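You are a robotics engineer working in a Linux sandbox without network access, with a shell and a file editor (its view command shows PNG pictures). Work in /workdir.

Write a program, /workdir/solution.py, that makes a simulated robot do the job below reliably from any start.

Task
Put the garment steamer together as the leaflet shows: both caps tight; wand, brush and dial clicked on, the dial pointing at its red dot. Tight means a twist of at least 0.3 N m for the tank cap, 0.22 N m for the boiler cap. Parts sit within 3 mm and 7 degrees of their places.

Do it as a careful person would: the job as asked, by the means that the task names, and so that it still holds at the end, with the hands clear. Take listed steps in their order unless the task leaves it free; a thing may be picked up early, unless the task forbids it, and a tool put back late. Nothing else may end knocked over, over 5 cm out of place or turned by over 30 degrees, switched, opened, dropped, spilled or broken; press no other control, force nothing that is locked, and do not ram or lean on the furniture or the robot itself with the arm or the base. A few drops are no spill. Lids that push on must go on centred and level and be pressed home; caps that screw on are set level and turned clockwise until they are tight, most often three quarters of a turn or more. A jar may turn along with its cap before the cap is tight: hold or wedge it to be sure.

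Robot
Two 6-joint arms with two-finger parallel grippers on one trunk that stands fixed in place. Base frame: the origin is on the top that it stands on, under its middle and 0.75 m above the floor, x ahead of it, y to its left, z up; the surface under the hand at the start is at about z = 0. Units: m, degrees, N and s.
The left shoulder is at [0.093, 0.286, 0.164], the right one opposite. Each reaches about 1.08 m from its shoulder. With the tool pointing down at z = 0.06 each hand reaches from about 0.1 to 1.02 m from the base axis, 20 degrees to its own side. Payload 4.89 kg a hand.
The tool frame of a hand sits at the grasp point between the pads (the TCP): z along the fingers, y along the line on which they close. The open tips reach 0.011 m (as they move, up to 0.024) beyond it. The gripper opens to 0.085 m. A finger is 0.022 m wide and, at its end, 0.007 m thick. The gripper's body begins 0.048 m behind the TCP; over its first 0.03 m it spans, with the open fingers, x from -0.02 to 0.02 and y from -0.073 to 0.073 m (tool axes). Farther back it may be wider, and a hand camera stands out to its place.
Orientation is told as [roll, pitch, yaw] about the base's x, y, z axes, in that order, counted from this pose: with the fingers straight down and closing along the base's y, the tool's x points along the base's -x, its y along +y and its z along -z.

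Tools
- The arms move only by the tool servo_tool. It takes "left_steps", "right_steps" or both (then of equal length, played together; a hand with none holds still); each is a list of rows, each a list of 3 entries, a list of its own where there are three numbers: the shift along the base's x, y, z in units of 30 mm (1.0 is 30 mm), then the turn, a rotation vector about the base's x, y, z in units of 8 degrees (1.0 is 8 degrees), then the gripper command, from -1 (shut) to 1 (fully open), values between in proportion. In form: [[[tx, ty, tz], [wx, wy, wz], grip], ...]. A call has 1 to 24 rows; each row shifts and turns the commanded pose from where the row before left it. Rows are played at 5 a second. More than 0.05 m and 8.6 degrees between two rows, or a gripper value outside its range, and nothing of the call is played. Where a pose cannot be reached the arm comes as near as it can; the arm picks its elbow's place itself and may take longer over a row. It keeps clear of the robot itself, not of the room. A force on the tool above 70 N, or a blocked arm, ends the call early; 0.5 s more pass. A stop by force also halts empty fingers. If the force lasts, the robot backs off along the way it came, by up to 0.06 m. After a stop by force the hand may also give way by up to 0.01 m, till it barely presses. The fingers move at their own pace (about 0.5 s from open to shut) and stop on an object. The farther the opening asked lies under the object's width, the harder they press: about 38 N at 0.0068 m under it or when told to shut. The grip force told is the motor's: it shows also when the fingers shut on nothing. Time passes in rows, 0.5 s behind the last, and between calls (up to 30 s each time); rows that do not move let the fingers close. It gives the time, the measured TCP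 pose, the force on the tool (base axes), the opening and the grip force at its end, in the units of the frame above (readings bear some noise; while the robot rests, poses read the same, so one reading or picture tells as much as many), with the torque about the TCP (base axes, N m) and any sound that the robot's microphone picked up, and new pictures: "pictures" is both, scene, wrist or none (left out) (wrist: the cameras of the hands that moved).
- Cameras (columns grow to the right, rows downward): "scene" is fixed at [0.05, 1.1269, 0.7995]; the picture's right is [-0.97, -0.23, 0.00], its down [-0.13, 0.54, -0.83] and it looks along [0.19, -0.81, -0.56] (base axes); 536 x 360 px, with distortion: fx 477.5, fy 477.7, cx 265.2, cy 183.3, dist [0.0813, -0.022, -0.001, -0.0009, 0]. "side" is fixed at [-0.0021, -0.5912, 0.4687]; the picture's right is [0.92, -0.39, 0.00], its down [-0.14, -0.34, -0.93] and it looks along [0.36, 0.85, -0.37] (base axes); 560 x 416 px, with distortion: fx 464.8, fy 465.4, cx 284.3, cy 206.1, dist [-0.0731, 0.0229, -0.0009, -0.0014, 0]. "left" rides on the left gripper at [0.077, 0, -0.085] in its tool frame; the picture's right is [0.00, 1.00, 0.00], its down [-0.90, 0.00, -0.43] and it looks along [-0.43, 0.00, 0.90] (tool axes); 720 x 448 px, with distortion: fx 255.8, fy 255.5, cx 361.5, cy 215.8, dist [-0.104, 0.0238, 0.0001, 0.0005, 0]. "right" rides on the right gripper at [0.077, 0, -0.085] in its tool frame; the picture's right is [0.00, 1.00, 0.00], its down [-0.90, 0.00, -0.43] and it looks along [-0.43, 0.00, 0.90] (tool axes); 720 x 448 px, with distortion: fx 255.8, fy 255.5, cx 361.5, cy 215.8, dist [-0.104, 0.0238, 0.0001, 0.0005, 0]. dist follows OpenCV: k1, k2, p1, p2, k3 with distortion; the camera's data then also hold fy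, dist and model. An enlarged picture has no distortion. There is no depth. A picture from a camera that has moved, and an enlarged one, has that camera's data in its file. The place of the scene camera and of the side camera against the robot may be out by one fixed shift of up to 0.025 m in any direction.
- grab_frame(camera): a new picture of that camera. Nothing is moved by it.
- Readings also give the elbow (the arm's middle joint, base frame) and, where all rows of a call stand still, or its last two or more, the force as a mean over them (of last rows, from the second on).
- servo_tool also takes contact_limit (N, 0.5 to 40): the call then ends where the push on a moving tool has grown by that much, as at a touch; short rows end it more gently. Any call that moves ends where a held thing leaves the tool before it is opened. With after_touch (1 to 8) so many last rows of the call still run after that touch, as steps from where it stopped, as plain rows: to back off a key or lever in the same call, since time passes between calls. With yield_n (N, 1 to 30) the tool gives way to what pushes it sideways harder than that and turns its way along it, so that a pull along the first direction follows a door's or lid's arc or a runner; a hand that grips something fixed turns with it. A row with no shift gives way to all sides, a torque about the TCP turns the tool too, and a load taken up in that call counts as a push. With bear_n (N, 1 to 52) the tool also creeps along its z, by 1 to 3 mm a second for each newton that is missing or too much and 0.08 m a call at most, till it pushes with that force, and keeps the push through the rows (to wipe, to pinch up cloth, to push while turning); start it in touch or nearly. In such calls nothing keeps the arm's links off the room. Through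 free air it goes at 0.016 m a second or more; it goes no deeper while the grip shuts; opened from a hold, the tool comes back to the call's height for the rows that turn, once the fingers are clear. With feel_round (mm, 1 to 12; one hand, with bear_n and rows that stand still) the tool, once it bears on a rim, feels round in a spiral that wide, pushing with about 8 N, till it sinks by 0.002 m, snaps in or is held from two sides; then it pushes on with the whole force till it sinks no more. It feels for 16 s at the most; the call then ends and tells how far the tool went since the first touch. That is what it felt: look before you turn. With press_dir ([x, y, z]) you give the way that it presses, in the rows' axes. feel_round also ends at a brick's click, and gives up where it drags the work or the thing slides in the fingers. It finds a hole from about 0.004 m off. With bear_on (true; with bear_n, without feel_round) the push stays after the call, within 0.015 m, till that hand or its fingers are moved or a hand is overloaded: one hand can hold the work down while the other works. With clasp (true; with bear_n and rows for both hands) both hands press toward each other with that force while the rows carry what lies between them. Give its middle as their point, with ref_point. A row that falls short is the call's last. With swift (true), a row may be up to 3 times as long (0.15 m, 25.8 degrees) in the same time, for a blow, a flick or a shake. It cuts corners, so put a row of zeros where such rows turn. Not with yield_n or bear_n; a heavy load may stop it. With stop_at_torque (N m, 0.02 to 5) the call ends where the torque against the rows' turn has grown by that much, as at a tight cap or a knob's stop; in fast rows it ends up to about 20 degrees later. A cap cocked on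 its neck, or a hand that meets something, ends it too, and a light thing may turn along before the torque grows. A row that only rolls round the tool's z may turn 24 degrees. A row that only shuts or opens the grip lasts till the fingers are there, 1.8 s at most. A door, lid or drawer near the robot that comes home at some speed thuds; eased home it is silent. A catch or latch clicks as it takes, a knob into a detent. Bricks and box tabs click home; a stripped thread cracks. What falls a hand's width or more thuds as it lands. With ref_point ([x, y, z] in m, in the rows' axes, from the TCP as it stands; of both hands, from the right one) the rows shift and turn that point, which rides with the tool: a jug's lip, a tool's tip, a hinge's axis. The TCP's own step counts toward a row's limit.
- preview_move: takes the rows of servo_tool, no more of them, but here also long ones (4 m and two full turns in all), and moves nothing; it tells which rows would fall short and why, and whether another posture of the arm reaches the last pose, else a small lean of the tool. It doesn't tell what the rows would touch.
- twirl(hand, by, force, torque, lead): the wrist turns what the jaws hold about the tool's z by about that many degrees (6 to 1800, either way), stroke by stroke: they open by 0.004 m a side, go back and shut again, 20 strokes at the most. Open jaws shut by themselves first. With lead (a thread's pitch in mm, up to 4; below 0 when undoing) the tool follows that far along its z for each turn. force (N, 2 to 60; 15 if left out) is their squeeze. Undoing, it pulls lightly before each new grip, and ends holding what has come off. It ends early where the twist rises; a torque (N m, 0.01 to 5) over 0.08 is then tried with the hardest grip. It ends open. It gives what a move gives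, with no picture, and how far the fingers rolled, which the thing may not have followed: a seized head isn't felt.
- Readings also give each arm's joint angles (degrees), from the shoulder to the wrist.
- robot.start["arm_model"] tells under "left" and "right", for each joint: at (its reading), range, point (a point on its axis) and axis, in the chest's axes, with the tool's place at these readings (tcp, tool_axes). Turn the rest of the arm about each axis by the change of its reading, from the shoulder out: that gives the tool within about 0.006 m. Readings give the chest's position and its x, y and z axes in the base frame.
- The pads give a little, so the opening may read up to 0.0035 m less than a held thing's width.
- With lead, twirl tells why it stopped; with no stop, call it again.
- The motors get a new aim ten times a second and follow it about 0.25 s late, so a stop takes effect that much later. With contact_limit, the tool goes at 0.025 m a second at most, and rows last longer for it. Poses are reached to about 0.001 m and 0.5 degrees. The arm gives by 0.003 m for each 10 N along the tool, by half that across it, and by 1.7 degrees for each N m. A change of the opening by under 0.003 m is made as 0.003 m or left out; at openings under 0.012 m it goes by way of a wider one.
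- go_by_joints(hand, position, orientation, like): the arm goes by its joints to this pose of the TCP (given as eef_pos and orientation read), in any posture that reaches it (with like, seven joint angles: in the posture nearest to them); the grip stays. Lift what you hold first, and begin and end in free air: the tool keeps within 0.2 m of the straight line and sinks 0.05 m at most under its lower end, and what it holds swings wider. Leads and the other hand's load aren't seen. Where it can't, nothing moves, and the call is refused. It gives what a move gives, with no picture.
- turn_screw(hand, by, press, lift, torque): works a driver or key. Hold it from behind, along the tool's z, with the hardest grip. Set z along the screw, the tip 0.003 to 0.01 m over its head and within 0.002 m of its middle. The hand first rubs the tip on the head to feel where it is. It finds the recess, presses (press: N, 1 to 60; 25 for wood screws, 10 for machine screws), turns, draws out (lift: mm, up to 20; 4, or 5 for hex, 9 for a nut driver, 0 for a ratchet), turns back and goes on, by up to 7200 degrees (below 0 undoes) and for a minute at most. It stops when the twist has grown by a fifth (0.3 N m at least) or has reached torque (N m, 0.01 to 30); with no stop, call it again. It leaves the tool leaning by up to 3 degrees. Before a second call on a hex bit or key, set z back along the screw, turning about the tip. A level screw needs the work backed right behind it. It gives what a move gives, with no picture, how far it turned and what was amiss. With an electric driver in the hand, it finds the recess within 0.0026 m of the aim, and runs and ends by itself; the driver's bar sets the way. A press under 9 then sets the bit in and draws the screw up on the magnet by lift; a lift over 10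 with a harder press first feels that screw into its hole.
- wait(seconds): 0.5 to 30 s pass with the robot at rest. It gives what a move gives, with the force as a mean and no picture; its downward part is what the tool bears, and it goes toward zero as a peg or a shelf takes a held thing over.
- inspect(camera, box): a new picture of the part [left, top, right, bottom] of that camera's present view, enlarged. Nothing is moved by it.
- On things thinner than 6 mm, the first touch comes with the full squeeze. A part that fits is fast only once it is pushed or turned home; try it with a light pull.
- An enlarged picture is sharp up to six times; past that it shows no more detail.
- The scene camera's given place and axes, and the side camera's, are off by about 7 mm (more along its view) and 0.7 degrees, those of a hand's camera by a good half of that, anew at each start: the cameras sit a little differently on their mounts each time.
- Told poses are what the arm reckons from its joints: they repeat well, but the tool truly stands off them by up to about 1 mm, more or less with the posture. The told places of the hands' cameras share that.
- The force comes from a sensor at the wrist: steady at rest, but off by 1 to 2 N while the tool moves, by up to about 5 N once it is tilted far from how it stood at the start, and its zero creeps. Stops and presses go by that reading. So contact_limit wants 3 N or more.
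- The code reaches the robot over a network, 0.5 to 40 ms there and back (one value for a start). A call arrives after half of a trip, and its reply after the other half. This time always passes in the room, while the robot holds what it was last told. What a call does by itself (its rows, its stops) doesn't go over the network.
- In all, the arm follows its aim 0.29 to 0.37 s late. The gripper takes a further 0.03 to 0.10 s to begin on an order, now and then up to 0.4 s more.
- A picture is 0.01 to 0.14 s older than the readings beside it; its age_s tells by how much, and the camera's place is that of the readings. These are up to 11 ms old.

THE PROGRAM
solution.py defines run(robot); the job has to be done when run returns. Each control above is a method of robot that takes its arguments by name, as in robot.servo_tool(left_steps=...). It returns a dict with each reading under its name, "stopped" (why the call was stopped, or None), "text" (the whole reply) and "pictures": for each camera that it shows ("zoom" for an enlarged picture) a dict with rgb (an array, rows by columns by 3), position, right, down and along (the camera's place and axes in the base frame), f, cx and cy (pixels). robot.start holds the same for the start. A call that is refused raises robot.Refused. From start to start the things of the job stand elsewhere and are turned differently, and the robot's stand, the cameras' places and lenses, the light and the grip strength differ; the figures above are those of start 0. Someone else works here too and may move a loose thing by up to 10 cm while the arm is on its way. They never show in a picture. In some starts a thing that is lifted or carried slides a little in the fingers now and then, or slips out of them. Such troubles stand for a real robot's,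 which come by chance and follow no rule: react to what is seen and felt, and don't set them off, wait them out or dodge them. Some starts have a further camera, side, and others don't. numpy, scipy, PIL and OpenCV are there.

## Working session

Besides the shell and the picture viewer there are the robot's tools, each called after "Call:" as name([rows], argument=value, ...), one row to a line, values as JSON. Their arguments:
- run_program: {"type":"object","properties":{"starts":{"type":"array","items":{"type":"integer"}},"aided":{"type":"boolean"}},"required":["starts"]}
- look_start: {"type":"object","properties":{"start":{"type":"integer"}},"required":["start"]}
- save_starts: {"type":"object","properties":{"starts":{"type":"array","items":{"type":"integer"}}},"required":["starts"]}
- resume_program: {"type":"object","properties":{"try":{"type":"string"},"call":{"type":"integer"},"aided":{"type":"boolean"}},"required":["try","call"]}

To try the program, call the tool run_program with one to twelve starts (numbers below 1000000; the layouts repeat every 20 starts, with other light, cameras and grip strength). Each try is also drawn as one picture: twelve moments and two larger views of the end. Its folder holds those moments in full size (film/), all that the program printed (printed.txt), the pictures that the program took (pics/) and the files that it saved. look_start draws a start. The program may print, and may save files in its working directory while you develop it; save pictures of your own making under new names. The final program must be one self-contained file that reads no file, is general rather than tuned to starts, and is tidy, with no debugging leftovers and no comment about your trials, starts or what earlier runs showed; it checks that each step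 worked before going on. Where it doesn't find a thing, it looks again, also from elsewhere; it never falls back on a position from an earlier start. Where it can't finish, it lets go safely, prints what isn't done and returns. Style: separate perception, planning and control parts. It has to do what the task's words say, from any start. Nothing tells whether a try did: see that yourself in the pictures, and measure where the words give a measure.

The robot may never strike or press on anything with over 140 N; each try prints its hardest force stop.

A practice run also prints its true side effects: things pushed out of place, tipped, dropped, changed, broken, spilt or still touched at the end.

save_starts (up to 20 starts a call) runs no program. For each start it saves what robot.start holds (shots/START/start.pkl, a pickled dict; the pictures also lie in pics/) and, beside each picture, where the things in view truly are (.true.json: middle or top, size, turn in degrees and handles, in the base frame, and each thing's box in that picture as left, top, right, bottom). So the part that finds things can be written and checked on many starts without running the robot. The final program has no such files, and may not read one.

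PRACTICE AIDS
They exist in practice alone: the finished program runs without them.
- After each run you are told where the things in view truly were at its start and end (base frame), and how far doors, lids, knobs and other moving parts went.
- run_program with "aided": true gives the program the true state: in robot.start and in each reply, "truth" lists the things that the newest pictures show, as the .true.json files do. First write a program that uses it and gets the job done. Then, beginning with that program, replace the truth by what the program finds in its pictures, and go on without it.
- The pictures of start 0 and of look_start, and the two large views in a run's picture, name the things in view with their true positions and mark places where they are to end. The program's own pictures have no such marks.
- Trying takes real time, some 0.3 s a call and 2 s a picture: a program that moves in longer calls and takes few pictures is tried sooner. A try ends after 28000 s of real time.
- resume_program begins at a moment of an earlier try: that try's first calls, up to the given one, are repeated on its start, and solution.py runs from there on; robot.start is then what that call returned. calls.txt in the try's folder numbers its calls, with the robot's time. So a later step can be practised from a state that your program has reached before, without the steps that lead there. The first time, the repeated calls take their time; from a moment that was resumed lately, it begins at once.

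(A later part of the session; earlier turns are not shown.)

View /workdir/work/m.png

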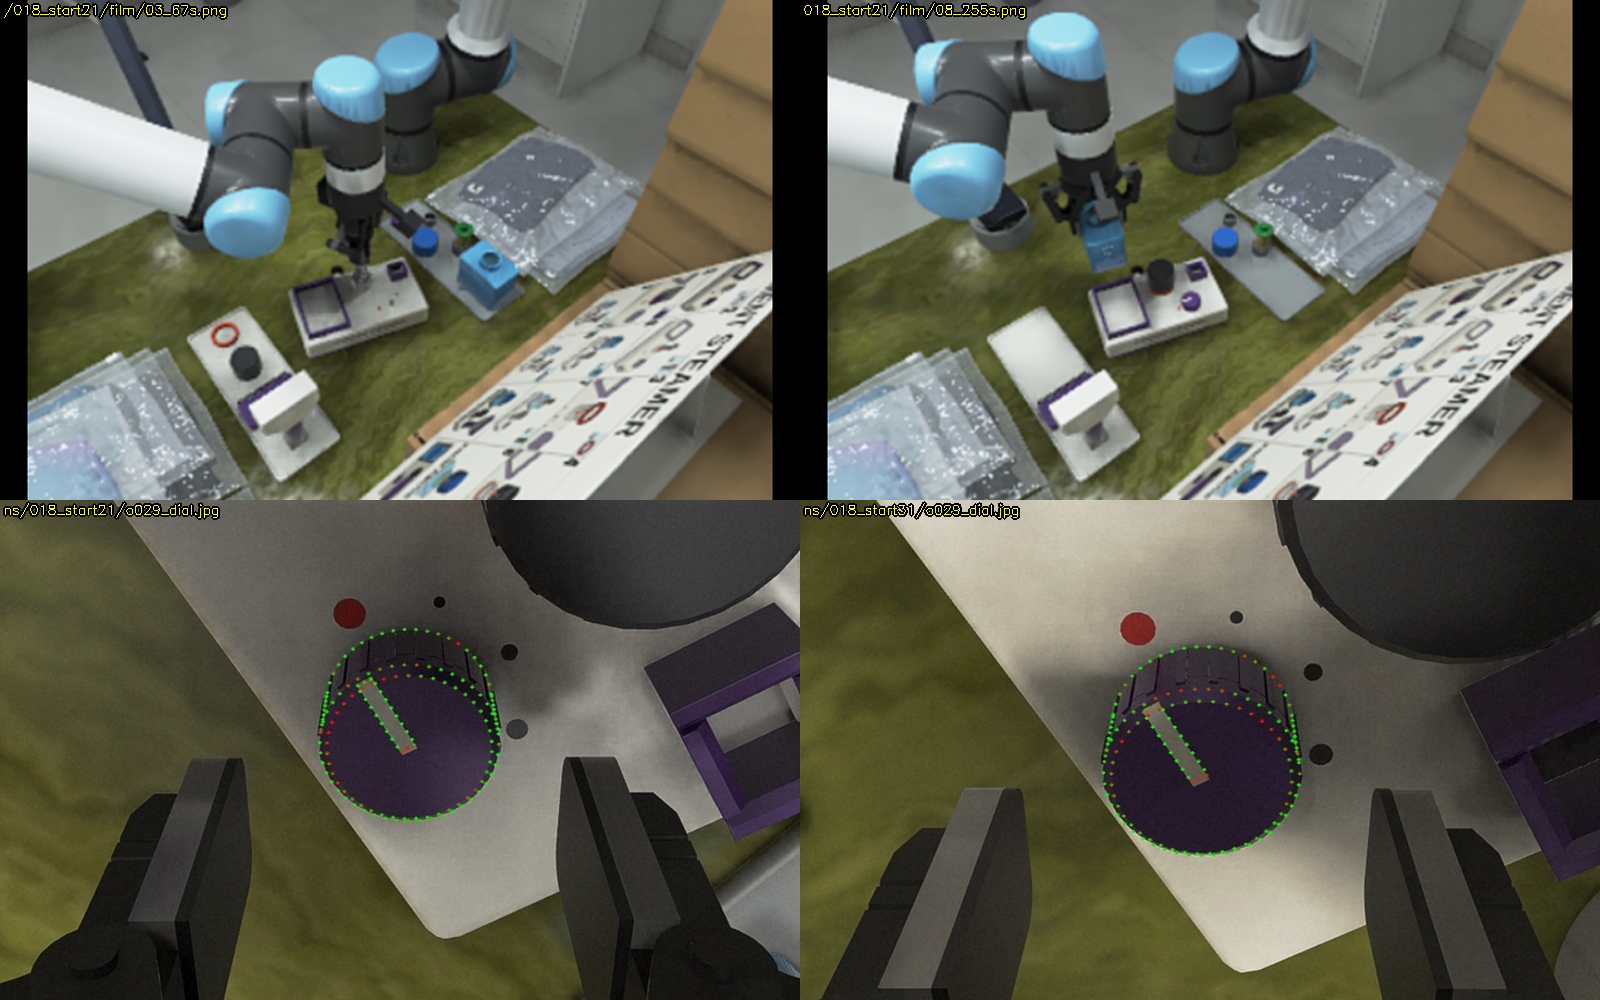

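```bash
cd /workdir/work; wc -l src/*.py; cat build.sh; cat src/a_model.py src/b_product.py
```

```text
  171 src/a_model.py
  152 src/b_product.py
  179 src/c_percept.py
  134 src/c_scene.py
  119 src/c_search.py
  155 src/d_plan.py
  113 src/e_control.py
  245 src/f_job.py
 1268 total
#!/bin/bash
cd /workdir/work/src
cat a_model.py b_product.py c_percept.py c_search.py c_scene.py d_plan.py e_control.py f_job.py > ../clean.py
if [ "$1" = clean ]; then cp ../clean.py /workdir/solution.py; else cat ../clean.py ../dbg.py > /workdir/solution.py; fi
cd /workdir; python3 -m py_compile solution.py && wc -l work/clean.py; rm -rf __pycache__
"""Puts the garment steamer together in the order of its leaflet.

The right arm does the work and sees with its hand camera; the left arm is swung out of the way.
Sections: geometry, the product, perception, planning, control, the job.
Lengths are in metres and angles in degrees; the sizes of parts are written in millimetres.
"""
import collections
import copy
import functools
import itertools
import math
from dataclasses import dataclass

import cv2
import numpy as np
from scipy.ndimage import gaussian_filter, maximum_filter
from scipy.spatial.transform import Rotation

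# ------------------------------------------------------------------------------------------------
# Geometry
# ------------------------------------------------------------------------------------------------

MM = 1e-3
UP = np.array([0.0, 0.0, 1.0])
inv = np.linalg.inv


def shift(x=0.0, y=0.0, z=0.0):
    T = np.eye(4)
    T[:3, 3] = x, y, z
    return T


def turn(x=0.0, y=0.0, z=0.0):
    """The rotation about the origin by a rotation vector."""
    T = np.eye(4)
    T[:3, :3] = Rotation.from_rotvec([x, y, z], degrees=True).as_matrix()
    return T


def apply(T, points):
    return points @ T[:3, :3].T + T[:3, 3]


def unit(v):
    return v / np.maximum(np.linalg.norm(v, axis=-1, keepdims=True), 1e-12)


def heading(v):
    return math.degrees(math.atan2(v[1], v[0]))


def wrap(angle):
    return (angle + 180) % 360 - 180


def angle_between(a, b):
    return math.degrees(math.acos(np.clip(unit(a) @ unit(b), -1, 1)))


class Solid:
    """An upright block: round if `half` is a radius, rectangular if it is two half sizes.

    `foot` is its half size at the bottom if it tapers, `bore` that of a hole from the top, and
    `bevel` and `lead` are the chamfers of the top's outer and inner edge. A block that is not
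    `sharp` hides and obstructs, but has no edges to measure; a `flush` one has none at its foot.
    """

    def __init__(self, half, z, colour=None, at=(0, 0), foot=None, bore=None, bevel=0.0, lead=0.0,
                 sharp=True, flush=False):
        self.half = np.atleast_1d(half) * MM
        self.foot = self.half if foot is None else np.atleast_1d(foot) * MM
        self.bore = None if bore is None else np.atleast_1d(bore) * MM
        self.round = len(self.half) == 1
        self.low, self.high = z[0] * MM, z[1] * MM
        self.at = np.array(at) * MM
        self.bevel, self.lead = bevel * MM, lead * MM
        self.colour, self.sharp, self.flush = colour, sharp, flush

    def _half_at(self, z):
        if self.foot is self.half:
            return self.half
        share = np.clip((np.asarray(z) - self.low) / (self.high - self.low), 0, 1)
        return self.foot + share[..., None] * (self.half - self.foot)

    def _beyond(self, xy, half):
        if self.round:
            return np.hypot(xy[..., 0], xy[..., 1]) - half[..., 0]
        return np.maximum(np.abs(xy[..., 0]) - half[..., 0], np.abs(xy[..., 1]) - half[..., 1])

    def distance(self, points):
        """How far the points lie outside the block at least; negative inside."""
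        xy, z = points[..., :2] - self.at, points[..., 2]
        wall = self._beyond(xy, self._half_at(z)) + np.clip(z - self.high + self.bevel, 0, self.bevel)
        outside = np.maximum(wall, np.maximum(self.low - z, z - self.high))
        if self.bore is None:
            return outside
        in_bore = np.clip(z - self.high + self.lead, 0, self.lead) - self._beyond(xy, self.bore)
        return np.maximum(outside, in_bore)

    def _loop(self, half, z, spacing, extent=1.0):
        """Points and tangents along a level outline; `extent` under 1 leaves out the corners."""
        if self.round:
            count = int(np.clip(2 * np.pi * half[0] / spacing, 12, 72))
            a = np.arange(count) * 2 * np.pi / count
            xy, along = half * np.c_[np.cos(a), np.sin(a)], np.c_[-np.sin(a), np.cos(a)]
        else:
            sx, sy = (np.linspace(-extent, extent, int(np.clip(2 * h / spacing + 1.5, 3, 20))) for h in half)
            xy = half * np.concatenate([np.c_[sx, 0 * sx + side] for side in (-1, 1)]
                                       + [np.c_[0 * sy + side, sy] for side in (-1, 1)])
            along = np.repeat(np.eye(2), [2 * len(sx), 2 * len(sy)], axis=0)
        return np.c_[self.at + xy, np.full(len(xy), z)], np.c_[along, np.zeros(len(xy))]

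    def edges(self, eye, spacing):
        """Points and tangents of the creases, and of the outline as seen from `eye`."""
        loops = [(self.half, self.high - self.bevel)]
        if self.high > self.low and not self.flush:
            loops.append((self.foot, self.low))
        if self.bevel:
            loops.append((self.half - self.bevel, self.high))
        if self.bore is not None:
            loops += [(self.bore, self.high - self.lead), (self.bore, self.low)]
        if self.lead:
            loops.append((self.bore + self.lead, self.high))
        lines = [self._loop(half, z, spacing, 0.85) for half, z in loops]
        if self.round:
            towards = eye[:2] - self.at
            middle = math.atan2(towards[1], towards[0])
            aside = math.acos(min(1.0, self.half[0] / max(np.hypot(*towards), 1e-6)))
            corners = [(math.cos(middle + s * aside), math.sin(middle + s * aside)) for s in (-1, 1)]
        else:
            corners = itertools.product((-1, 1), repeat=2)
        share = np.linspace(0.12, 0.88, min(int((self.high - self.low) / spacing), 16))[:, None]
        for corner in corners:
            bottom = np.r_[self.at + self.foot * corner, self.low]
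            top = np.r_[self.at + self.half * corner, self.high]
            lines.append((bottom + share * (top - bottom), np.tile(unit(top - bottom), (len(share), 1))))
        return lines

    def skin(self, spacing):
        """Points spread over the walls and both ends."""
        heights = np.linspace(self.low, self.high - self.bevel, int((self.high - self.low) / spacing) + 2)
        loops = [(self._half_at(z), z) for z in heights]
        for half, z in ((self.foot, self.low), (self.half, self.high)):
            core = np.zeros_like(half) if self.bore is None else self.bore + self.lead
            count = max(int((half - core).min() / spacing), 1)
            loops += [(core + (half - core) * (k + 0.5) / count, z) for k in range(count)]
        return np.concatenate([self._loop(half, z, spacing)[0] for half, z in loops])


class Shape:
    """Blocks that form one rigid body."""

    def __init__(self, *solids, spacing=4 * MM):
        self.solids = solids
        skins = [solid.skin(spacing) for solid in solids]
        self.skin = np.concatenate(skins)
        self.paint = np.concatenate([[solid.colour or ""] * len(s) for solid, s in zip(solids, skins)])
        self.low, self.high = self.skin.min(0), self.skin.max(0)
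        self.middle = (self.low + self.high) / 2

    def box(self, T, margin):
        """The corners of a box round the body at pose T."""
        return apply(T, np.array(list(itertools.product(*zip(self.low - margin, self.high + margin)))))

    def distance(self, points):
        return np.min([solid.distance(points) for solid in self.solids], axis=0)

    def edges(self, eye, spacing=2 * MM):
        lines = [line for solid in self.solids if solid.sharp for line in solid.edges(eye, spacing)]
        return np.concatenate([p for p, _ in lines]), np.concatenate([t for _, t in lines])


# ------------------------------------------------------------------------------------------------
# The product and the hand
# ------------------------------------------------------------------------------------------------

# Middle hue, half width of the hue and least saturation of each colour.
HUES = {"purple": (272, 22, 0.25), "blue": (216, 12, 0.45), "sky": (198, 12, 0.3),
        "green": (128, 25, 0.35), "red": (10, 14, 0.5)}
SATURATION, BRIGHTNESS = 1, 2
ALL_ROUND = range(0, 360, 15)


@dataclass
class Marks:
    """Spots that tell a thing's front from the `turns` at which it otherwise looks the same.

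    They are lower in one channel than the places `beside` them, and face along `normal`.
    """
    spots: list
    beside: list
    normal: tuple
    channel: int
    turns: tuple = (0, 180)


@dataclass
class Grip:
    """A hold from above: the fingertips' middle, the width between them, and the hand's turns."""
    tips: tuple
    width: float
    turns: tuple = ALL_ROUND
    squeeze: float = 16
    soft: bool = False


@dataclass(eq=False)
class Thing:
    """A part, and how it goes onto its host.

    It ends at `seat` in the host's frame. It first meets the host `entry` above that, and rests
    `loose` above it until it is clicked on or screwed to `twist` (N m) on a thread of `pitch`.
    """
    name: str
    shape: Shape
    host: "Thing" = None
    seat: tuple = (0, 0, 0)
    entry: float = 0
    loose: float = 0
    grip: Grip = None
    marks: Marks = None
    holder: Shape = None
    clicks: bool = False
    twist: float = 0
    pitch: float = 0

    @property
    def round(self):
        return self.shape.solids[0].round


def dot(radius, angle, colour=None):
    a = math.radians(angle)
    return Solid(radius, (50.15, 50.15), colour, at=(45 + 20.5 * math.cos(a), -30 + 20.5 * math.sin(a)))


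BASE = Thing("base", Shape(
    Solid((100, 55), (0, 50), "white", sharp=False),
    Solid((32.8, 46.8), (50, 64), "purple", at=(-60, 0), bore=(28.8, 42.8), lead=2),
    Solid((14.35, 12.35), (50, 68), "purple", at=(74, 22), bore=(9.4, 7.4), lead=2),
    Solid(15, (50, 72), at=(14, 22), bore=9.7, lead=1.2, bevel=0.4),
    Solid(3, (50, 60), at=(45, -30), bevel=1),
    dot(2.7, 180), dot(0.95, 135), dot(1.4, 90), dot(1.9, 45)))

TRAP = Thing(
    "limescale trap",
    Shape(Solid(8.5, (0, 40), "metal"), Solid(13.5, (40, 43), "metal"), Solid(7, (43, 55), "metal", bevel=1)),
    BASE, seat=(14, 22, 32), entry=40, grip=Grip((0, 0, 45), 14, squeeze=9),
    holder=Shape(Solid(12.4, (0, 18), bore=9.2)))

RING = Thing(
    "seal ring", Shape(Solid(21, (0, 8), "red", bore=15.8)),
    BASE, seat=(14, 22, 50), entry=37, grip=Grip((0, 0, 1), 42, squeeze=11, soft=True))

BOILER_CAP = Thing(
    "boiler cap", Shape(Solid(21, (0, 35), "black", bevel=1.4)),
    BASE, seat=(14, 22, 58), entry=29, loose=6, grip=Grip((0, 0, 15), 42), twist=0.22, pitch=2)

DIAL = Thing(
    "dial", Shape(Solid(15, (0, 16), "purple", bevel=1.3), Solid((7, 1.4), (16.1, 16.1), at=(-7.5, 0))),
    BASE, seat=(45, -30, 51), entry=9, loose=1, grip=Grip((0, 0, 3), 30), clicks=True,
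    marks=Marks([(-x, 0, 16) for x in range(3, 13)], [(0, 4, 0), (0, -4, 0)], (0, 0, 1), SATURATION,
                turns=range(0, 360, 4)))

TANK = Thing(
    "water tank",
    Shape(Solid((28, 42), (0, 70), "sky"), Solid(18, (70, 82), "sky", bore=13.2, lead=1, bevel=0.4)),
    BASE, seat=(-60, 0, 50), entry=14, grip=Grip((0, 0, 50), 56, turns=(90, 270)),
    marks=Marks([(x, -42, z) for x in range(-6, 7) for z in (27.8, 41, 54.3)], [(0, 0, 4), (0, 0, -4)],
                (0, -1, 0), SATURATION))

FILTER = Thing(
    "filter", Shape(Solid(12, (0, 55)), Solid(16.5, (55, 58), "green"), Solid(7, (58, 70), "green", bevel=1)),
    TANK, seat=(0, 0, 27), entry=55, grip=Grip((0, 0, 60), 14, squeeze=9),
    holder=Shape(Solid(16, (0, 19), bore=12.7)))

TANK_CAP = Thing(
    "tank cap", Shape(Solid(23, (0, 31), "blue", bevel=1.5)),
    TANK, seat=(0, 0, 71), entry=26, loose=6, grip=Grip((0, 0, 11), 46), twist=0.3, pitch=3)

WAND = Thing(
    "wand",
    Shape(Solid((39.8, 15.8), (100, 134), "white", flush=True),
          Solid((39.8, 15.8), (78, 100), foot=(13.5, 15.8), sharp=False),
          Solid(13.8, (20, 78)), Solid((9, 7), (0, 20), sharp=False)),
    BASE, seat=(74, 22, 50), entry=18, loose=1.4, grip=Grip((0, 0, 110), 32, turns=(0, 180)), clicks=True,
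    marks=Marks([(x, -16.5, 107.5) for x in range(-25, 26, 10)] + [(x, -16.5, 95.5) for x in (-10, 0, 10)],
                [(5, 0, 0), (-5, 0, 0)], (0, -1, 0), BRIGHTNESS),
    holder=Shape(Solid((14, 12), (0, 17), bore=(9.6, 7.6))))

BRUSH = Thing(
    "brush",
    Shape(Solid((43.4, 19.5), (0, 17.3), "purple"), Solid((39, 4.6), (2, 14), "black", at=(0, -24), sharp=False)),
    WAND, seat=(0, 0, 121), entry=14, loose=1, grip=Grip((0, -4.5, 2), 48, turns=(0, 180)), clicks=True,
    marks=Marks([(x, -25, 13) for x in range(-34, 35, 2)], [(0, 20, 5)], (0, 0, 1), BRIGHTNESS))

STEPS = (TRAP, RING, BOILER_CAP, DIAL, TANK, FILTER, TANK_CAP, WAND, BRUSH)

FULL_GAP = 85 * MM
DOWN = np.diag([-1.0, 1.0, -1.0, 1.0])
CAMERA_AT = np.array([77, 0, -85]) * MM
CAMERA_BODY = Shape(Solid((30, 22), (-130, -76), at=(80, 0)), spacing=8 * MM)


def tip_reach(gap):
    """How far the fingertips stand beyond the TCP; their links swing on an arc."""
    return math.sqrt(0.0575 ** 2 - (gap / 2 - 0.0055) ** 2) - 0.033


@functools.lru_cache(None)
def gripper_shape(gap_mm):
    half, tip = gap_mm / 2, tip_reach(gap_mm * MM) / MM
    finger = [(11.3, 0, 7.6, tip - 38, tip), (12, 7, 14, tip - 38, tip - 8), (14, 7, 24, tip - 45, tip - 24),
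              (20, 2, 32, -95, tip - 38)]
    blocks = [Solid((x, (outer - inner) / 2), (back, front), at=(0, side * (half + (inner + outer) / 2)))
              for x, inner, outer, back, front in finger for side in (-1, 1)]
    return Shape(*blocks, Solid((20, 25), (-80, -48)), Solid(42, (-200, -78)), spacing=6 * MM)


def gripper(gap):
    """The gripper's shape in the tool frame at an opening."""
    return gripper_shape(round(gap / MM))
```

```bash
cd /workdir/work; cat src/c_percept.py src/c_search.py
```

```text
# ------------------------------------------------------------------------------------------------
# Perception
# ------------------------------------------------------------------------------------------------

class View:
    """An enlarged, undistorted picture of the hand camera, with the hand and its load as they stood."""

    def __init__(self, picture, mount, hand):
        self.rgb = picture["rgb"]
        self.focal = np.array([picture["f"], picture.get("fy", picture["f"])])
        self.centre = np.array([picture["cx"], picture["cy"]])
        u, _, vt = np.linalg.svd(np.c_[picture["right"], picture["down"], picture["along"]])
        self.pose = shift(*picture["position"])
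        self.pose[:3, :3] = u @ vt
        self.pose = self.pose @ mount
        self.hand = hand
        self.tones = cv2.GaussianBlur(16 * np.sqrt(self.rgb.astype(np.float32) + 8), (0, 0), 0.8)
        self.hsv = cv2.cvtColor(cv2.GaussianBlur(self.rgb.astype(np.float32) / 255, (0, 0), 1.2),
                                cv2.COLOR_RGB2HSV)

    @property
    def eye(self):
        return self.pose[:3, 3]

    def pixels(self, points):
        local = apply(inv(self.pose), points)
        return local[..., :2] / np.maximum(local[..., 2:], MM) * self.focal + self.centre

    def inside(self, uv, margin=3):
        return np.all((uv > margin) & (uv < np.array(self.rgb.shape[1::-1]) - 1 - margin), axis=-1)

    def sees(self, points, bodies):
        """Which points are in the picture and hidden by neither the bodies nor the hand."""
        seen = self.inside(self.pixels(points))
        seen[seen] = unhidden(points[seen], self.eye, [*bodies, *self.hand])
        return seen


def sample(image, uv, method=cv2.INTER_LINEAR):
    grid = np.atleast_2d(uv[..., 0]).astype(np.float32), np.atleast_2d(uv[..., 1]).astype(np.float32)
    values = cv2.remap(image, *grid, method, borderMode=cv2.BORDER_REPLICATE)
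    return values.reshape(uv.shape[:-1] + image.shape[2:])


RAY_STEPS = np.r_[np.geomspace(0.6, 12, 9), np.arange(15, 180, 3.0)] * MM


def unhidden(points, eye, bodies):
    """Which points have a free line of sight to the eye. A body is a shape and its pose."""
    length = np.linalg.norm(eye - points, axis=1, keepdims=True)
    rays = points[:, None] + unit(eye - points)[:, None] * np.minimum(RAY_STEPS, length)[..., None]
    free = np.ones(len(points), bool)
    for shape, T in bodies:
        local = apply(inv(T), rays)
        near = np.all((local > shape.low - MM) & (local < shape.high + MM), axis=2) & free[:, None]
        if near.any():
            free[np.nonzero(near)[0][shape.distance(local[near]) < -0.03 * MM]] = False
    return free


def ramp(value, zero, one):
    return np.clip((value - zero) / (one - zero), 0, 1)


def likeness(hsv, colour):
    """How well pixels match one of the product's colours, from 0 to 1."""
    hue, saturation, value = hsv[..., 0], hsv[..., 1], hsv[..., 2]
    if colour == "black":
        return ramp(saturation, 0.5, 0.3) * ramp(value, 0.62, 0.45)
    if colour == "white":
        return ramp(saturation, 0.4, 0.25) * ramp(value, 0.2, 0.35)
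    if colour == "metal":
        return ramp(saturation, 0.4, 0.25)
    middle, width, least = HUES[colour]
    return ramp(np.abs(wrap(hue - middle)), width + 10, width) * ramp(saturation, least - 0.12, least)


def colour_steps(view, uv, normal, reach):
    """Offsets (in pixels) and strengths (0 to 1) of the steps in colour along each normal."""
    offsets = np.arange(-reach - 2.0, reach + 2.5)
    line = uv[:, None] + normal[:, None] * offsets[:, None]
    across = (normal[:, ::-1] * [1, -1])[:, None]
    profile = sum(sample(view.tones, line + across * side) for side in (-1.5, 0, 1.5)) / 3
    slope = np.linalg.norm(profile[:, 2:] - profile[:, :-2], axis=2) / 2
    before, here, after = slope[:, :-2], slope[:, 1:-1], slope[:, 2:]
    peak = (here > before) & (here >= after)
    between = 0.5 * (before - after) / np.minimum(before - 2 * here + after, -1e-6)
    return offsets[2:-2] + np.where(peak, between, 0), peak * here ** 2 / (here ** 2 + 16)


class EdgeMatch:
    """The edges of a shape that one view should show, and the steps in colour found near them."""

    def __init__(self, view, shape, T, others):
        points, tangents = shape.edges(apply(inv(T), view.eye))
        world = apply(T, points)
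        sideways = np.linalg.norm(np.cross(unit(world - view.eye), tangents @ T[:3, :3].T), axis=1)
        seen = (sideways > 0.3) & view.sees(world, [(shape, T), *others])
        self.view, self.points, self.tangents = view, points[seen], tangents[seen]

    def measure(self, T, blur):
        """Looks within about `blur` of the edges at pose T. Offsets are kept in metres."""
        view = self.view
        self.world = apply(T, self.points)
        uv = view.pixels(self.world)
        along = view.pixels(self.world + 1e-4 * self.tangents @ T[:3, :3].T) - uv
        normal = unit(along)[:, ::-1] * [1, -1]
        pixel = apply(inv(view.pose), self.world)[:, 2:] / view.focal[0]
        moved = np.stack([view.pixels(self.world + step) - uv for step in 1e-5 * np.eye(3)], axis=1)
        self.gradient = (moved * normal[:, None]).sum(2) * pixel / 1e-5
        self.blur = np.maximum(blur, 0.7 * pixel)
        offsets, self.strength = colour_steps(view, uv, normal, int(3 * (self.blur / pixel).mean()) + 2)
        self.offsets = offsets * pixel

    def slopes(self, frame):
        """How far each edge moves for shifts along and turns about the frame's axes."""
        lever = np.cross(self.world - frame[:3, 3], self.gradient)
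        return np.c_[self.gradient @ frame[:3, :3], math.radians(1) * lever @ frame[:3, :3]]

    def support(self, moved=0.0):
        return self.strength * np.exp(-0.5 * ((self.offsets - moved) / self.blur) ** 2)


def fit(shape, T, views, others, spread, blurs, axes=None, mount_spread=None):
    """Moves the pose until the shape's edges lie on the pictures' edges.

    `spread` is how far the pose may be off (mm and degrees, along `axes`), and `blurs` how widely
    each round searches (mm). With `mount_spread` the cameras' common error is corrected as well.
    """
    axes = np.eye(4) if axes is None else axes
    spread = np.r_[spread, np.zeros(6) if mount_spread is None else mount_spread] * np.tile([MM] * 3 + [1] * 3, 2)
    total = np.zeros(12)
    for count, blur in enumerate(blurs):
        if count % 3 == 0:
            matches = [EdgeMatch(view, shape, T, others) for view in views]
            matches = [match for match in matches if len(match.points) > 8]
        frame = axes.copy()
        frame[:3, 3] = apply(T, shape.middle)
        slopes = []
        for match in matches:
            match.measure(T, blur * MM)
            slopes.append(np.c_[match.slopes(frame), -match.slopes(match.view.pose)] * spread)
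        step = np.zeros(12)
        for _ in range(6):
            matrix, vector = np.eye(12), -total
            for match, slope in zip(matches, slopes):
                support = match.support((slope @ step)[:, None])
                mass = support.sum(1)
                target = (support * match.offsets).sum(1) / (mass + 1e-9)
                weight = 0.1 * mass / (mass + 0.3) / match.blur[:, 0] ** 2
                matrix = matrix + slope.T @ (slope * weight[:, None])
                vector = vector + slope.T @ (weight * target)
            step = np.linalg.solve(matrix, vector)
        total += step
        step = step * spread
        T = frame @ shift(*step[:3]) @ turn(*step[3:6]) @ inv(frame) @ T
        for view in views if mount_spread is not None else ():
            view.pose = view.pose @ shift(*step[6:9]) @ turn(*step[9:])
    return T


def agreement(shape, T, views, others):
    """How well the views show the shape at this pose, from 0 to 1; each counts by how much it sees."""
    painted = np.nonzero(shape.paint != "")[0]
    painted = painted[::len(painted) // 300 + 1]
    inner, paint = apply(T, shape.middle + 0.93 * (shape.skin[painted] - shape.middle)), shape.paint[painted]
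    total, count = 0.0, 0
    for view in views:
        match = EdgeMatch(view, shape, T, others)
        if len(match.points) > 8:
            match.measure(T, 0.35 * MM)
            seen = view.sees(apply(T, shape.skin[painted]), [(shape, T), *others])
            hsv = sample(view.hsv, view.pixels(inner), cv2.INTER_NEAREST)
            colours = [likeness(hsv[seen & (paint == c)], c).mean() for c in set(paint[seen])]
            total += match.support().max(1).sum() * ramp(np.mean(colours) if colours else 1.0, 0.1, 0.6)
            count += len(match.points)
    return total / max(count, 40)


BLURS = (4, 3, 2, 1.4, 1, 0.7, 0.5, 0.35, 0.25, 0.25)
CONVINCING = 0.3    # agreement at which a close view confirms a pose
LIKELY = 0.4        # agreement at which a find among many guesses is believed
UNDECIDED = 0.22    # contrast between that of marks and that of a plain face
MOUNT_SPREAD = (3, 3, 3, 0.6, 0.6, 0.6)


Finding = collections.namedtuple("Finding", "score pose")


def measure(shape, guess, views, others, spread, widest=2, **options):
    """How well the views agree with the fitted pose, and that pose."""
    T = fit(shape, guess, views, others, spread, [blur for blur in BLURS if blur <= widest], **options)
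    return Finding(agreement(shape, T, views, others), T)


def best_of(findings):
    return max(findings, key=lambda finding: finding.score, default=Finding(0, None))


def mark_contrast(thing, T, view, others):
    """How clearly a view shows the thing's marks at this pose."""
    marks = thing.marks
    spots, normal = np.array(marks.spots) * MM, np.array(marks.normal)
    outside = apply(T, spots + MM * normal)
    seen = view.sees(outside, others)
    if unit(view.eye - outside.mean(0)) @ T[:3, :3] @ normal < 0.3 or seen.mean() < 0.5:
        return UNDECIDED
    places = spots[seen] + np.array([(0, 0, 0), *marks.beside])[:, None] * MM
    contrasts = []
    for error in itertools.product((-MM, 0, MM), repeat=3):
        level = sample(view.hsv, view.pixels(apply(T, places + error)), cv2.INTER_NEAREST)[..., marks.channel]
        contrasts.append(np.median(1 - level[0] / (level[1:].min(0) + 0.01)))
    return max(contrasts)


def facing(thing, T, view, others):
    """Of the poses that look alike, the one that the marks speak for; None if the view cannot tell."""
    poses = [T @ turn(z=angle) for angle in thing.marks.turns]
    contrasts = [mark_contrast(thing, pose, view, others) for pose in poses]
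    return poses[int(np.argmax(contrasts))] if np.ptp(contrasts) > 0.12 else None


class Planes:
    """Several views laid over each other on level planes, where all that has this height coincides."""

    CORNER, SIZE, CELL, LEVEL = np.array([0.0, -0.44]), (320, 510), 2 * MM, 3 * MM

    def __init__(self, views, blur):
        self.views, self.blur, self.maps = views, blur * MM / self.CELL, {}

    def _laid(self, view, image, height):
        """A view's image as it falls on the cells at a height; zero where the view does not reach."""
        cells = np.array([[0, self.CELL, self.CORNER[0]], [self.CELL, 0, self.CORNER[1]], [0, 0, height], [0, 0, 1]])
        lens = np.r_[np.c_[np.diag(view.focal), view.centre], [[0, 0, 1]]]
        return cv2.warpPerspective(image, lens @ inv(view.pose)[:3] @ cells, self.SIZE[::-1],
                                   flags=cv2.INTER_LINEAR | cv2.WARP_INVERSE_MAP)

    def _feature(self, view, height, colour):
        """A colour's likeness, or else the direction of edges as a complex number of twice its angle."""
        if colour:
            return likeness(self._laid(view, view.hsv, height), colour)
        tones = self._laid(view, view.tones, height)
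        dx, dy = (cv2.Sobel(tones, -1, k, 1 - k, ksize=1, scale=0.5) for k in (0, 1))
        xx, yy, xy = (cv2.transform(a * b, np.ones((1, 3))) for a, b in ((dx, dx), (dy, dy), (dx, dy)))
        return (xx - yy + 2j * xy) / (xx + yy + 60)

    def _map(self, level, colour):
        if (level, colour) not in self.maps:
            total, count = 0, 0
            for view in self.views:
                inside = self._laid(view, np.ones(view.rgb.shape[:2], np.float32), level * self.LEVEL)
                inside = cv2.erode(inside, np.ones((3, 3))) > 0.99
                total, count = total + self._feature(view, level * self.LEVEL, colour) * inside, count + inside
            mean = gaussian_filter(total / np.maximum(count, 1.5), self.blur)
            self.maps[level, colour] = np.pad(mean, 64).astype(np.float32 if colour else np.complex64)
        return self.maps[level, colour]

    def _mean(self, points, colour, weights):
        """For each cell, the weighted mean of a feature over the points, counted from that cell."""
        total = 0
        cells = np.round(points / [self.CELL, self.CELL, self.LEVEL]).astype(int) + [64, 64, 0]
        for (i, j, level), weight in zip(cells, weights):
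            total = total + weight * self._map(level, colour)[i:i + self.SIZE[0], j:j + self.SIZE[1]]
        return total.real / len(points)

    def scores(self, shape, rest, yaws):
        """For each yaw of a resting pose, how well the shape matches with its middle at each cell."""
        rest = shift(*-apply(rest, shape.middle)[:2]) @ rest
        above = 5 * UP
        edges, tangents = shape.edges(apply(inv(rest), above), 5 * MM)
        edges, tangents, skin = apply(rest, edges), tangents @ rest[:3, :3].T, apply(rest, shape.skin)
        level = np.nonzero((np.abs(tangents[:, 2]) < 0.3) & unhidden(edges, above, [(shape, rest)]))[0]
        level = level[::len(level) // 90 + 1]
        on_top = unhidden(skin + 0.3 * MM * UP, above, [(shape, rest @ shift(z=1e-5))])
        patches = {colour: skin[on_top & (shape.paint == colour)] for colour in set(shape.paint[on_top]) - {""}}
        for yaw in yaws:
            R = turn(z=yaw)
            directions = tangents[level] @ R[:3, :3].T
            normals = (-(directions[:, 0] - 1j * directions[:, 1]) ** 2).astype(np.complex64)
            score = np.maximum(self._mean(apply(R, edges[level]), None, normals), 0)
            for colour, patch in patches.items():
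                patch = patch[::len(patch) // 24 + 1]
                score *= 0.1 + self._mean(apply(R, patch), colour, itertools.repeat(1))
            yield R @ rest, score

    def candidates(self, thing, rest, count):
        """The likeliest poses of a thing that rests in a given way."""
        upright = abs(rest[2, 2]) > 0.99
        poses, best, choice = [], np.zeros(self.SIZE), np.zeros(self.SIZE, int)
        for pose, score in self.scores(thing.shape, rest, [0] if thing.round and upright else range(0, 360, 6)):
            choice[score > best] = len(poses)
            best = np.maximum(best, score)
            poses.append(pose)
        peaks = np.argwhere((best == maximum_filter(best, 9)) & (best > 0))
        peaks = peaks[np.argsort(-best[tuple(peaks.T)])[:count]]
        return [shift(*self.CORNER + self.CELL * peak) @ poses[choice[tuple(peak)]] for peak in peaks]
```

```bash
cd /workdir/work; cat src/c_scene.py src/d_plan.py
```

```text
@dataclass
class Load:
    """The part in the hand: its pose in the tool frame, and where it was taken from."""
    part: Thing
    pose: np.ndarray
    origin: np.ndarray


class Scene:
    """Where the things are believed to be, which are already fitted, and what the hand holds."""

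    def __init__(self):
        self.poses, self.holders, self.fitted, self.faced, self.load = {}, {}, [], set(), None

    def bodies(self, without=None):
        things = [(thing.shape, T) for thing, T in self.poses.items() if thing is not without]
        return things + [(thing.holder, T) for thing, T in self.holders.items()]

    def seat(self, part):
        return self.poses[part.host] @ shift(*np.array(part.seat) * MM)

    def put(self, thing, T):
        """Notes a thing's pose; what is fitted to it moves along."""
        for part in self.fitted:
            if part.host is thing:
                self.put(part, T @ inv(self.poses[thing]) @ self.poses[part])
        self.poses[thing] = T

    def forget(self, part):
        self.poses.pop(part, None)
        self.faced.discard(part)

    def misfit(self, part, T):
        """A pose against the part's seat: mm aside, mm above, and degrees askew."""
        local = inv(self.seat(part)) @ T
        askew = angle_between(local[:3, 2], UP)
        if part.marks:
            askew = max(askew, abs(heading(local[:, 0])))
        return np.hypot(*local[:2, 3]) / MM, local[2, 3] / MM, askew

    def engaged(self, part, T):
        """Whether the part has gone on as far as it does before it is fastened."""
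        if part.host is not BASE and part.host not in self.fitted:
            return False
        aside, above, askew = self.misfit(part, T)
        return aside < 2.8 and -3 < above < part.loose + 2.5 and askew < 6

    def seated(self, part):
        return self.engaged(part, self.poses[part]) and self.misfit(part, self.poses[part])[1] < 2.2

    def _around(self, thing, T):
        """The other bodies as they would stand with the thing at T."""
        trial = copy.copy(self)
        trial.poses = dict(self.poses)
        trial.put(thing, T)
        return trial.bodies(without=thing)

    def confirm(self, thing, views):
        """Measures a thing near its believed pose; tells whether the last view shows it there."""
        spread = (3, 3, 1, 0, 0, 2) if thing is BASE else (3, 3, 3, 1, 1, 3)
        T = measure(thing.shape, self.poses[thing], views, self.bodies(thing), spread).pose
        found = agreement(thing.shape, T, views[-1:], self.bodies(thing)) > CONVINCING
        if found:
            self.put(thing, T)
        return found

    def face(self, part, view):
        """Tells the part's front from its back if the view allows."""
        T = facing(part, self.poses[part], view, self.bodies(part))
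        if T is not None:
            self.poses[part] = T
            self.faced.add(part)

    def confirm_load(self, view, gap):
        """Tells whether the load is seen in the fingers, and notes its new pose if it has slid."""
        part, tool = self.load.part, view.hand[0][1]
        squashed = tool @ np.diag([1, min(1, gap / (part.grip.width * MM)) if part.grip.soft else 1, 1, 1])

        def measured(slide, spread, widest):
            guess = squashed @ shift(z=slide * MM) @ self.load.pose
            return measure(part.shape, guess, [bare(view)], [], spread, widest, axes=tool)

        kept = measured(0, (0.3, 0.3, 0, 0, 0, 0.3 if part.marks else 0), 0.5)
        slid = best_of(measured(slide, (2, 0.4, 4, 0, 3, 2 if part.marks else 0), 2) for slide in (0, 4, 8, 13))
        if slid.score > max(kept.score + 0.1, CONVINCING):
            self.load.pose = inv(squashed) @ slid.pose
        return max(kept.score, slid.score) > CONVINCING

    def calibrate(self, views):
        """Fits the base and the camera's mount together; returns the mount's correction, or None."""
        told = views[0].pose
        T = measure(BASE.shape, self.poses[BASE], views, [], (5, 5, 0, 0, 0, 3), 4, mount_spread=MOUNT_SPREAD).pose
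        self.poses[BASE] = T
        agreed = all(agreement(BASE.shape, T, [view], []) > CONVINCING for view in views[-4:])
        return inv(told) @ views[0].pose if agreed else None

    def find_base(self, views):
        """Looks for the base in views whose cameras may still be a little off."""
        best = best_of(measure(BASE.shape, guess, [copy.copy(view) for view in views], self._around(BASE, guess),
                               (5, 5, 0, 0, 0, 3), 4, mount_spread=MOUNT_SPREAD)
                       for guess in Planes(views, 3).candidates(BASE, np.eye(4), 3))
        if best.score > LIKELY:
            self.put(BASE, best.pose)
        return best.score > LIKELY

    def find_parts(self, views):
        """Checks each loose part's place against the views, and looks for those that are not there."""
        loose = [part for part in STEPS if part not in self.fitted and not (self.load and self.load.part is part)]
        for part in loose:
            if part in self.poses and self._judge(part, self.poses[part], views).score < LIKELY:
                self.forget(part)
        planes = Planes(views, 1.5)
        for part in loose:
            if part not in self.poses:
                best = best_of(self._judge(part, guess, views) for guess in planes.candidates(part, shift(z=3 * MM), 4))
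                if best.score > LIKELY:
                    self.poses[part] = best.pose

    def _judge(self, part, guess, views):
        """Refines a guess and rates it; a pose inside another thing counts for nothing."""
        score, T = measure(part.shape, guess, views, self.bodies(part), (3, 3, 3, 1, 1, 3), 3)
        points = apply(T, part.shape.skin)
        inside = any((other.shape.distance(apply(inv(pose), points)) < -2 * MM).mean() > 0.05
                     for other, pose in self.poses.items() if other is not part)
        return Finding(0 if inside and not self.engaged(part, T) else score, T)


def bare(view):
    """The view with the hand alone as what may hide things."""
    view = copy.copy(view)
    view.hand = view.hand[:1]
    return view


# ------------------------------------------------------------------------------------------------
# Planning
# ------------------------------------------------------------------------------------------------

class Trouble(Exception):
    """A step did not go as planned."""


class Wrist:
    """Ties a pose of the tool to the angle of the arm's last joint, its roll."""

    RANGE = 168

    def __init__(self, start, side):
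        model = start["arm_model"][side]
        points, along = np.array(model["point"]), np.array(model["tool_axes"][2])
        self.length = (model["tcp"] - points[-2]) @ along
        centre = model["tcp"] - self.length * along
        self.offset = (centre - points[0]) @ model["axis"][1]
        self.column = (start["chest position"] + points[0]) * [1, 1, 0]

    def pose(self, position, along, roll):
        centre = position - self.length * along - self.column
        pan = heading(centre) - math.degrees(math.asin(np.clip(self.offset / np.hypot(*centre[:2]), -1, 1)))
        x = unit(np.cross(turn(z=pan)[:3, 1], along))
        T = shift(*position)
        T[:3, :3] = np.c_[x, np.cross(along, x), along]
        return T @ turn(z=roll)

    def roll(self, T):
        return heading((inv(self.pose(T[:3, 3], T[:3, 2], 0)) @ T)[:, 0])

    def between(self, start, goal, shares):
        """Poses on the straight way from start to goal, along which the last joint stays in range."""
        first, last = self.roll(start), self.roll(goal)
        mixes = ((share, start + share * (goal - start)) for share in shares)
        return [self.pose(T[:3, 3], unit(T[:3, 2]), first + share * (last - first)) for share, T in mixes]

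    def swung(self, pan, reach, height):
        """The pose, fingers down, with the whole arm swung round to `pan`."""
        return shift(*self.column) @ turn(z=pan) @ shift(reach, self.offset, height) @ DOWN


def raised(T, height):
    return shift(z=height) @ T


class Planner:
    """Chooses grasps, viewpoints and routes that keep clear of what is known to stand about."""

    BACK = 0.555      # the boxes at the back of the bench begin here
    CLUTTER = 0.12    # to the sides of the job's things, other things may reach this high
    CEILING = 0.38

    def __init__(self, scene, wrist):
        self.scene, self.wrist = scene, wrist

    def clearance(self, tool, gap, without=None):
        """How far the hand and its load keep from the things and from the bounds of the work area."""
        points, load = [gripper(gap).skin, CAMERA_BODY.skin], self.scene.load
        if load and load.part is not without:
            points.append(apply(load.pose, load.part.shape.skin))
        points = apply(tool, np.concatenate(points))
        across = [T[1, 3] for _, T in self.scene.bodies()] or [0]
        within = np.minimum(points[:, 1] - min(across), max(across) - points[:, 1]) + 0.07
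        least = min(self.BACK - points[:, 0].max(), np.maximum(within, points[:, 2] - self.CLUTTER).min())
        for shape, T in self.scene.bodies(without):
            local = apply(inv(T), points)
            near = np.all((local > shape.low - 0.04) & (local < shape.high + 0.04), axis=1)
            if near.any():
                least = min(least, shape.distance(local[near]).min())
        return least

    def clear_above(self, tool, gap, margin=15 * MM):
        """The pose, raised until the hand is free there."""
        for height in np.arange(0, max(self.CEILING - tool[2, 3], MM), 0.01):
            if self.clearance(raised(tool, height), gap) > margin:
                return raised(tool, height)
        return None

    def route(self, start, goal, gap):
        """Up, across and down again, no higher than is needed."""
        length = np.linalg.norm((goal - start)[:2, 3])
        swing = abs(self.wrist.roll(goal) - self.wrist.roll(start)) + angle_between(start[:3, 2], goal[:3, 2])
        if length < 5 * MM and swing < 3:
            return [goal]
        shares = np.linspace(0, 1, int(length / 0.012 + swing / 8) + 2)
        for level in np.arange(max(start[2, 3], goal[2, 3], 0.06), self.CEILING, 0.01):
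            ends = [raised(T, level - T[2, 3]) for T in (start, goal)]
            if all(self.clearance(T, gap) > 12 * MM for T in self.wrist.between(*ends, shares)):
                return [end for end, T in zip(ends, (start, goal)) if level > T[2, 3] + MM] + [goal]
        raise Trouble("there is no free way")

    def vantage(self, point, azimuth, back, height, gap):
        """A free pose with the camera `height` over a point and `back` from it towards `azimuth`."""
        for swerve in (0, 20, -20, 45, -45, 90, -90, 180):
            tool = shift(*point) @ turn(z=azimuth + swerve) @ shift(back, 0, height) @ turn(x=180) @ shift(*-CAMERA_AT)
            if abs(self.wrist.roll(tool)) < Wrist.RANGE and (free := self.clear_above(tool, gap)) is not None:
                return free
        raise Trouble("there is no free place to look from")

    def _merit(self, tool, gap, part, roll):
        """Rates a pose that is come to from above, by its clearance and the wrist's way from `roll`."""
        if abs(self.wrist.roll(tool)) > Wrist.RANGE:
            return -np.inf
        least = min(self.clearance(raised(tool, h), gap, without=part) for h in (0, 0.015, 0.035, 0.06, 0.1))
        if least < 2 * MM:
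            return -np.inf
        return min(least / MM, 14) - abs(self.wrist.roll(tool) - roll) / 40

    def grasp(self, part, tool):
        """The best pose of the tool in the part's frame, for taking it and for fitting it."""
        grip, gap = part.grip, open_gap(part)
        reach = tip_reach(held_gap(part))
        grasps = [shift(*np.array(grip.tips) * MM + reach * UP) @ turn(z=angle) @ DOWN for angle in grip.turns]

        def merit(grasp):
            taking = self.scene.poses[part] @ grasp
            rating = self._merit(taking, gap, part, self.wrist.roll(tool))
            if part.marks and rating > -np.inf:
                rating += self._merit(self.scene.seat(part) @ grasp, gap, part, self.wrist.roll(taking))
            return rating

        return self._best(grasps, merit, f"the {part.name} cannot be reached")

    def spin(self, tool):
        """The turn about its seat with which a part is best put on; a cap is left room to be screwed."""
        load, part = self.scene.load, self.scene.load.part
        roll = -Wrist.RANGE if part.twist else self.wrist.roll(tool)
        spins = [turn(z=angle) for angle in ([0] if part.marks else range(0, 360, 10))]
        return self._best(spins, lambda spin: self._merit(self.scene.seat(part) @ spin @ inv(load.pose),
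                                                          open_gap(part), part, roll),
                          f"the seat of the {part.name} cannot be reached")

    @staticmethod
    def _best(options, merit, complaint):
        merits = [merit(option) for option in options]
        if max(merits) == -np.inf:
            raise Trouble(complaint)
        return options[int(np.argmax(merits))]


def open_gap(part):
    return (part.grip.width + 16) * MM


def held_gap(part):
    return (part.grip.width - part.grip.squeeze * part.grip.soft) * MM


def grip_depth(part):
    """How far the fingertips reach down past the part's top."""
    return part.shape.high[2] - part.grip.tips[2] * MM
```

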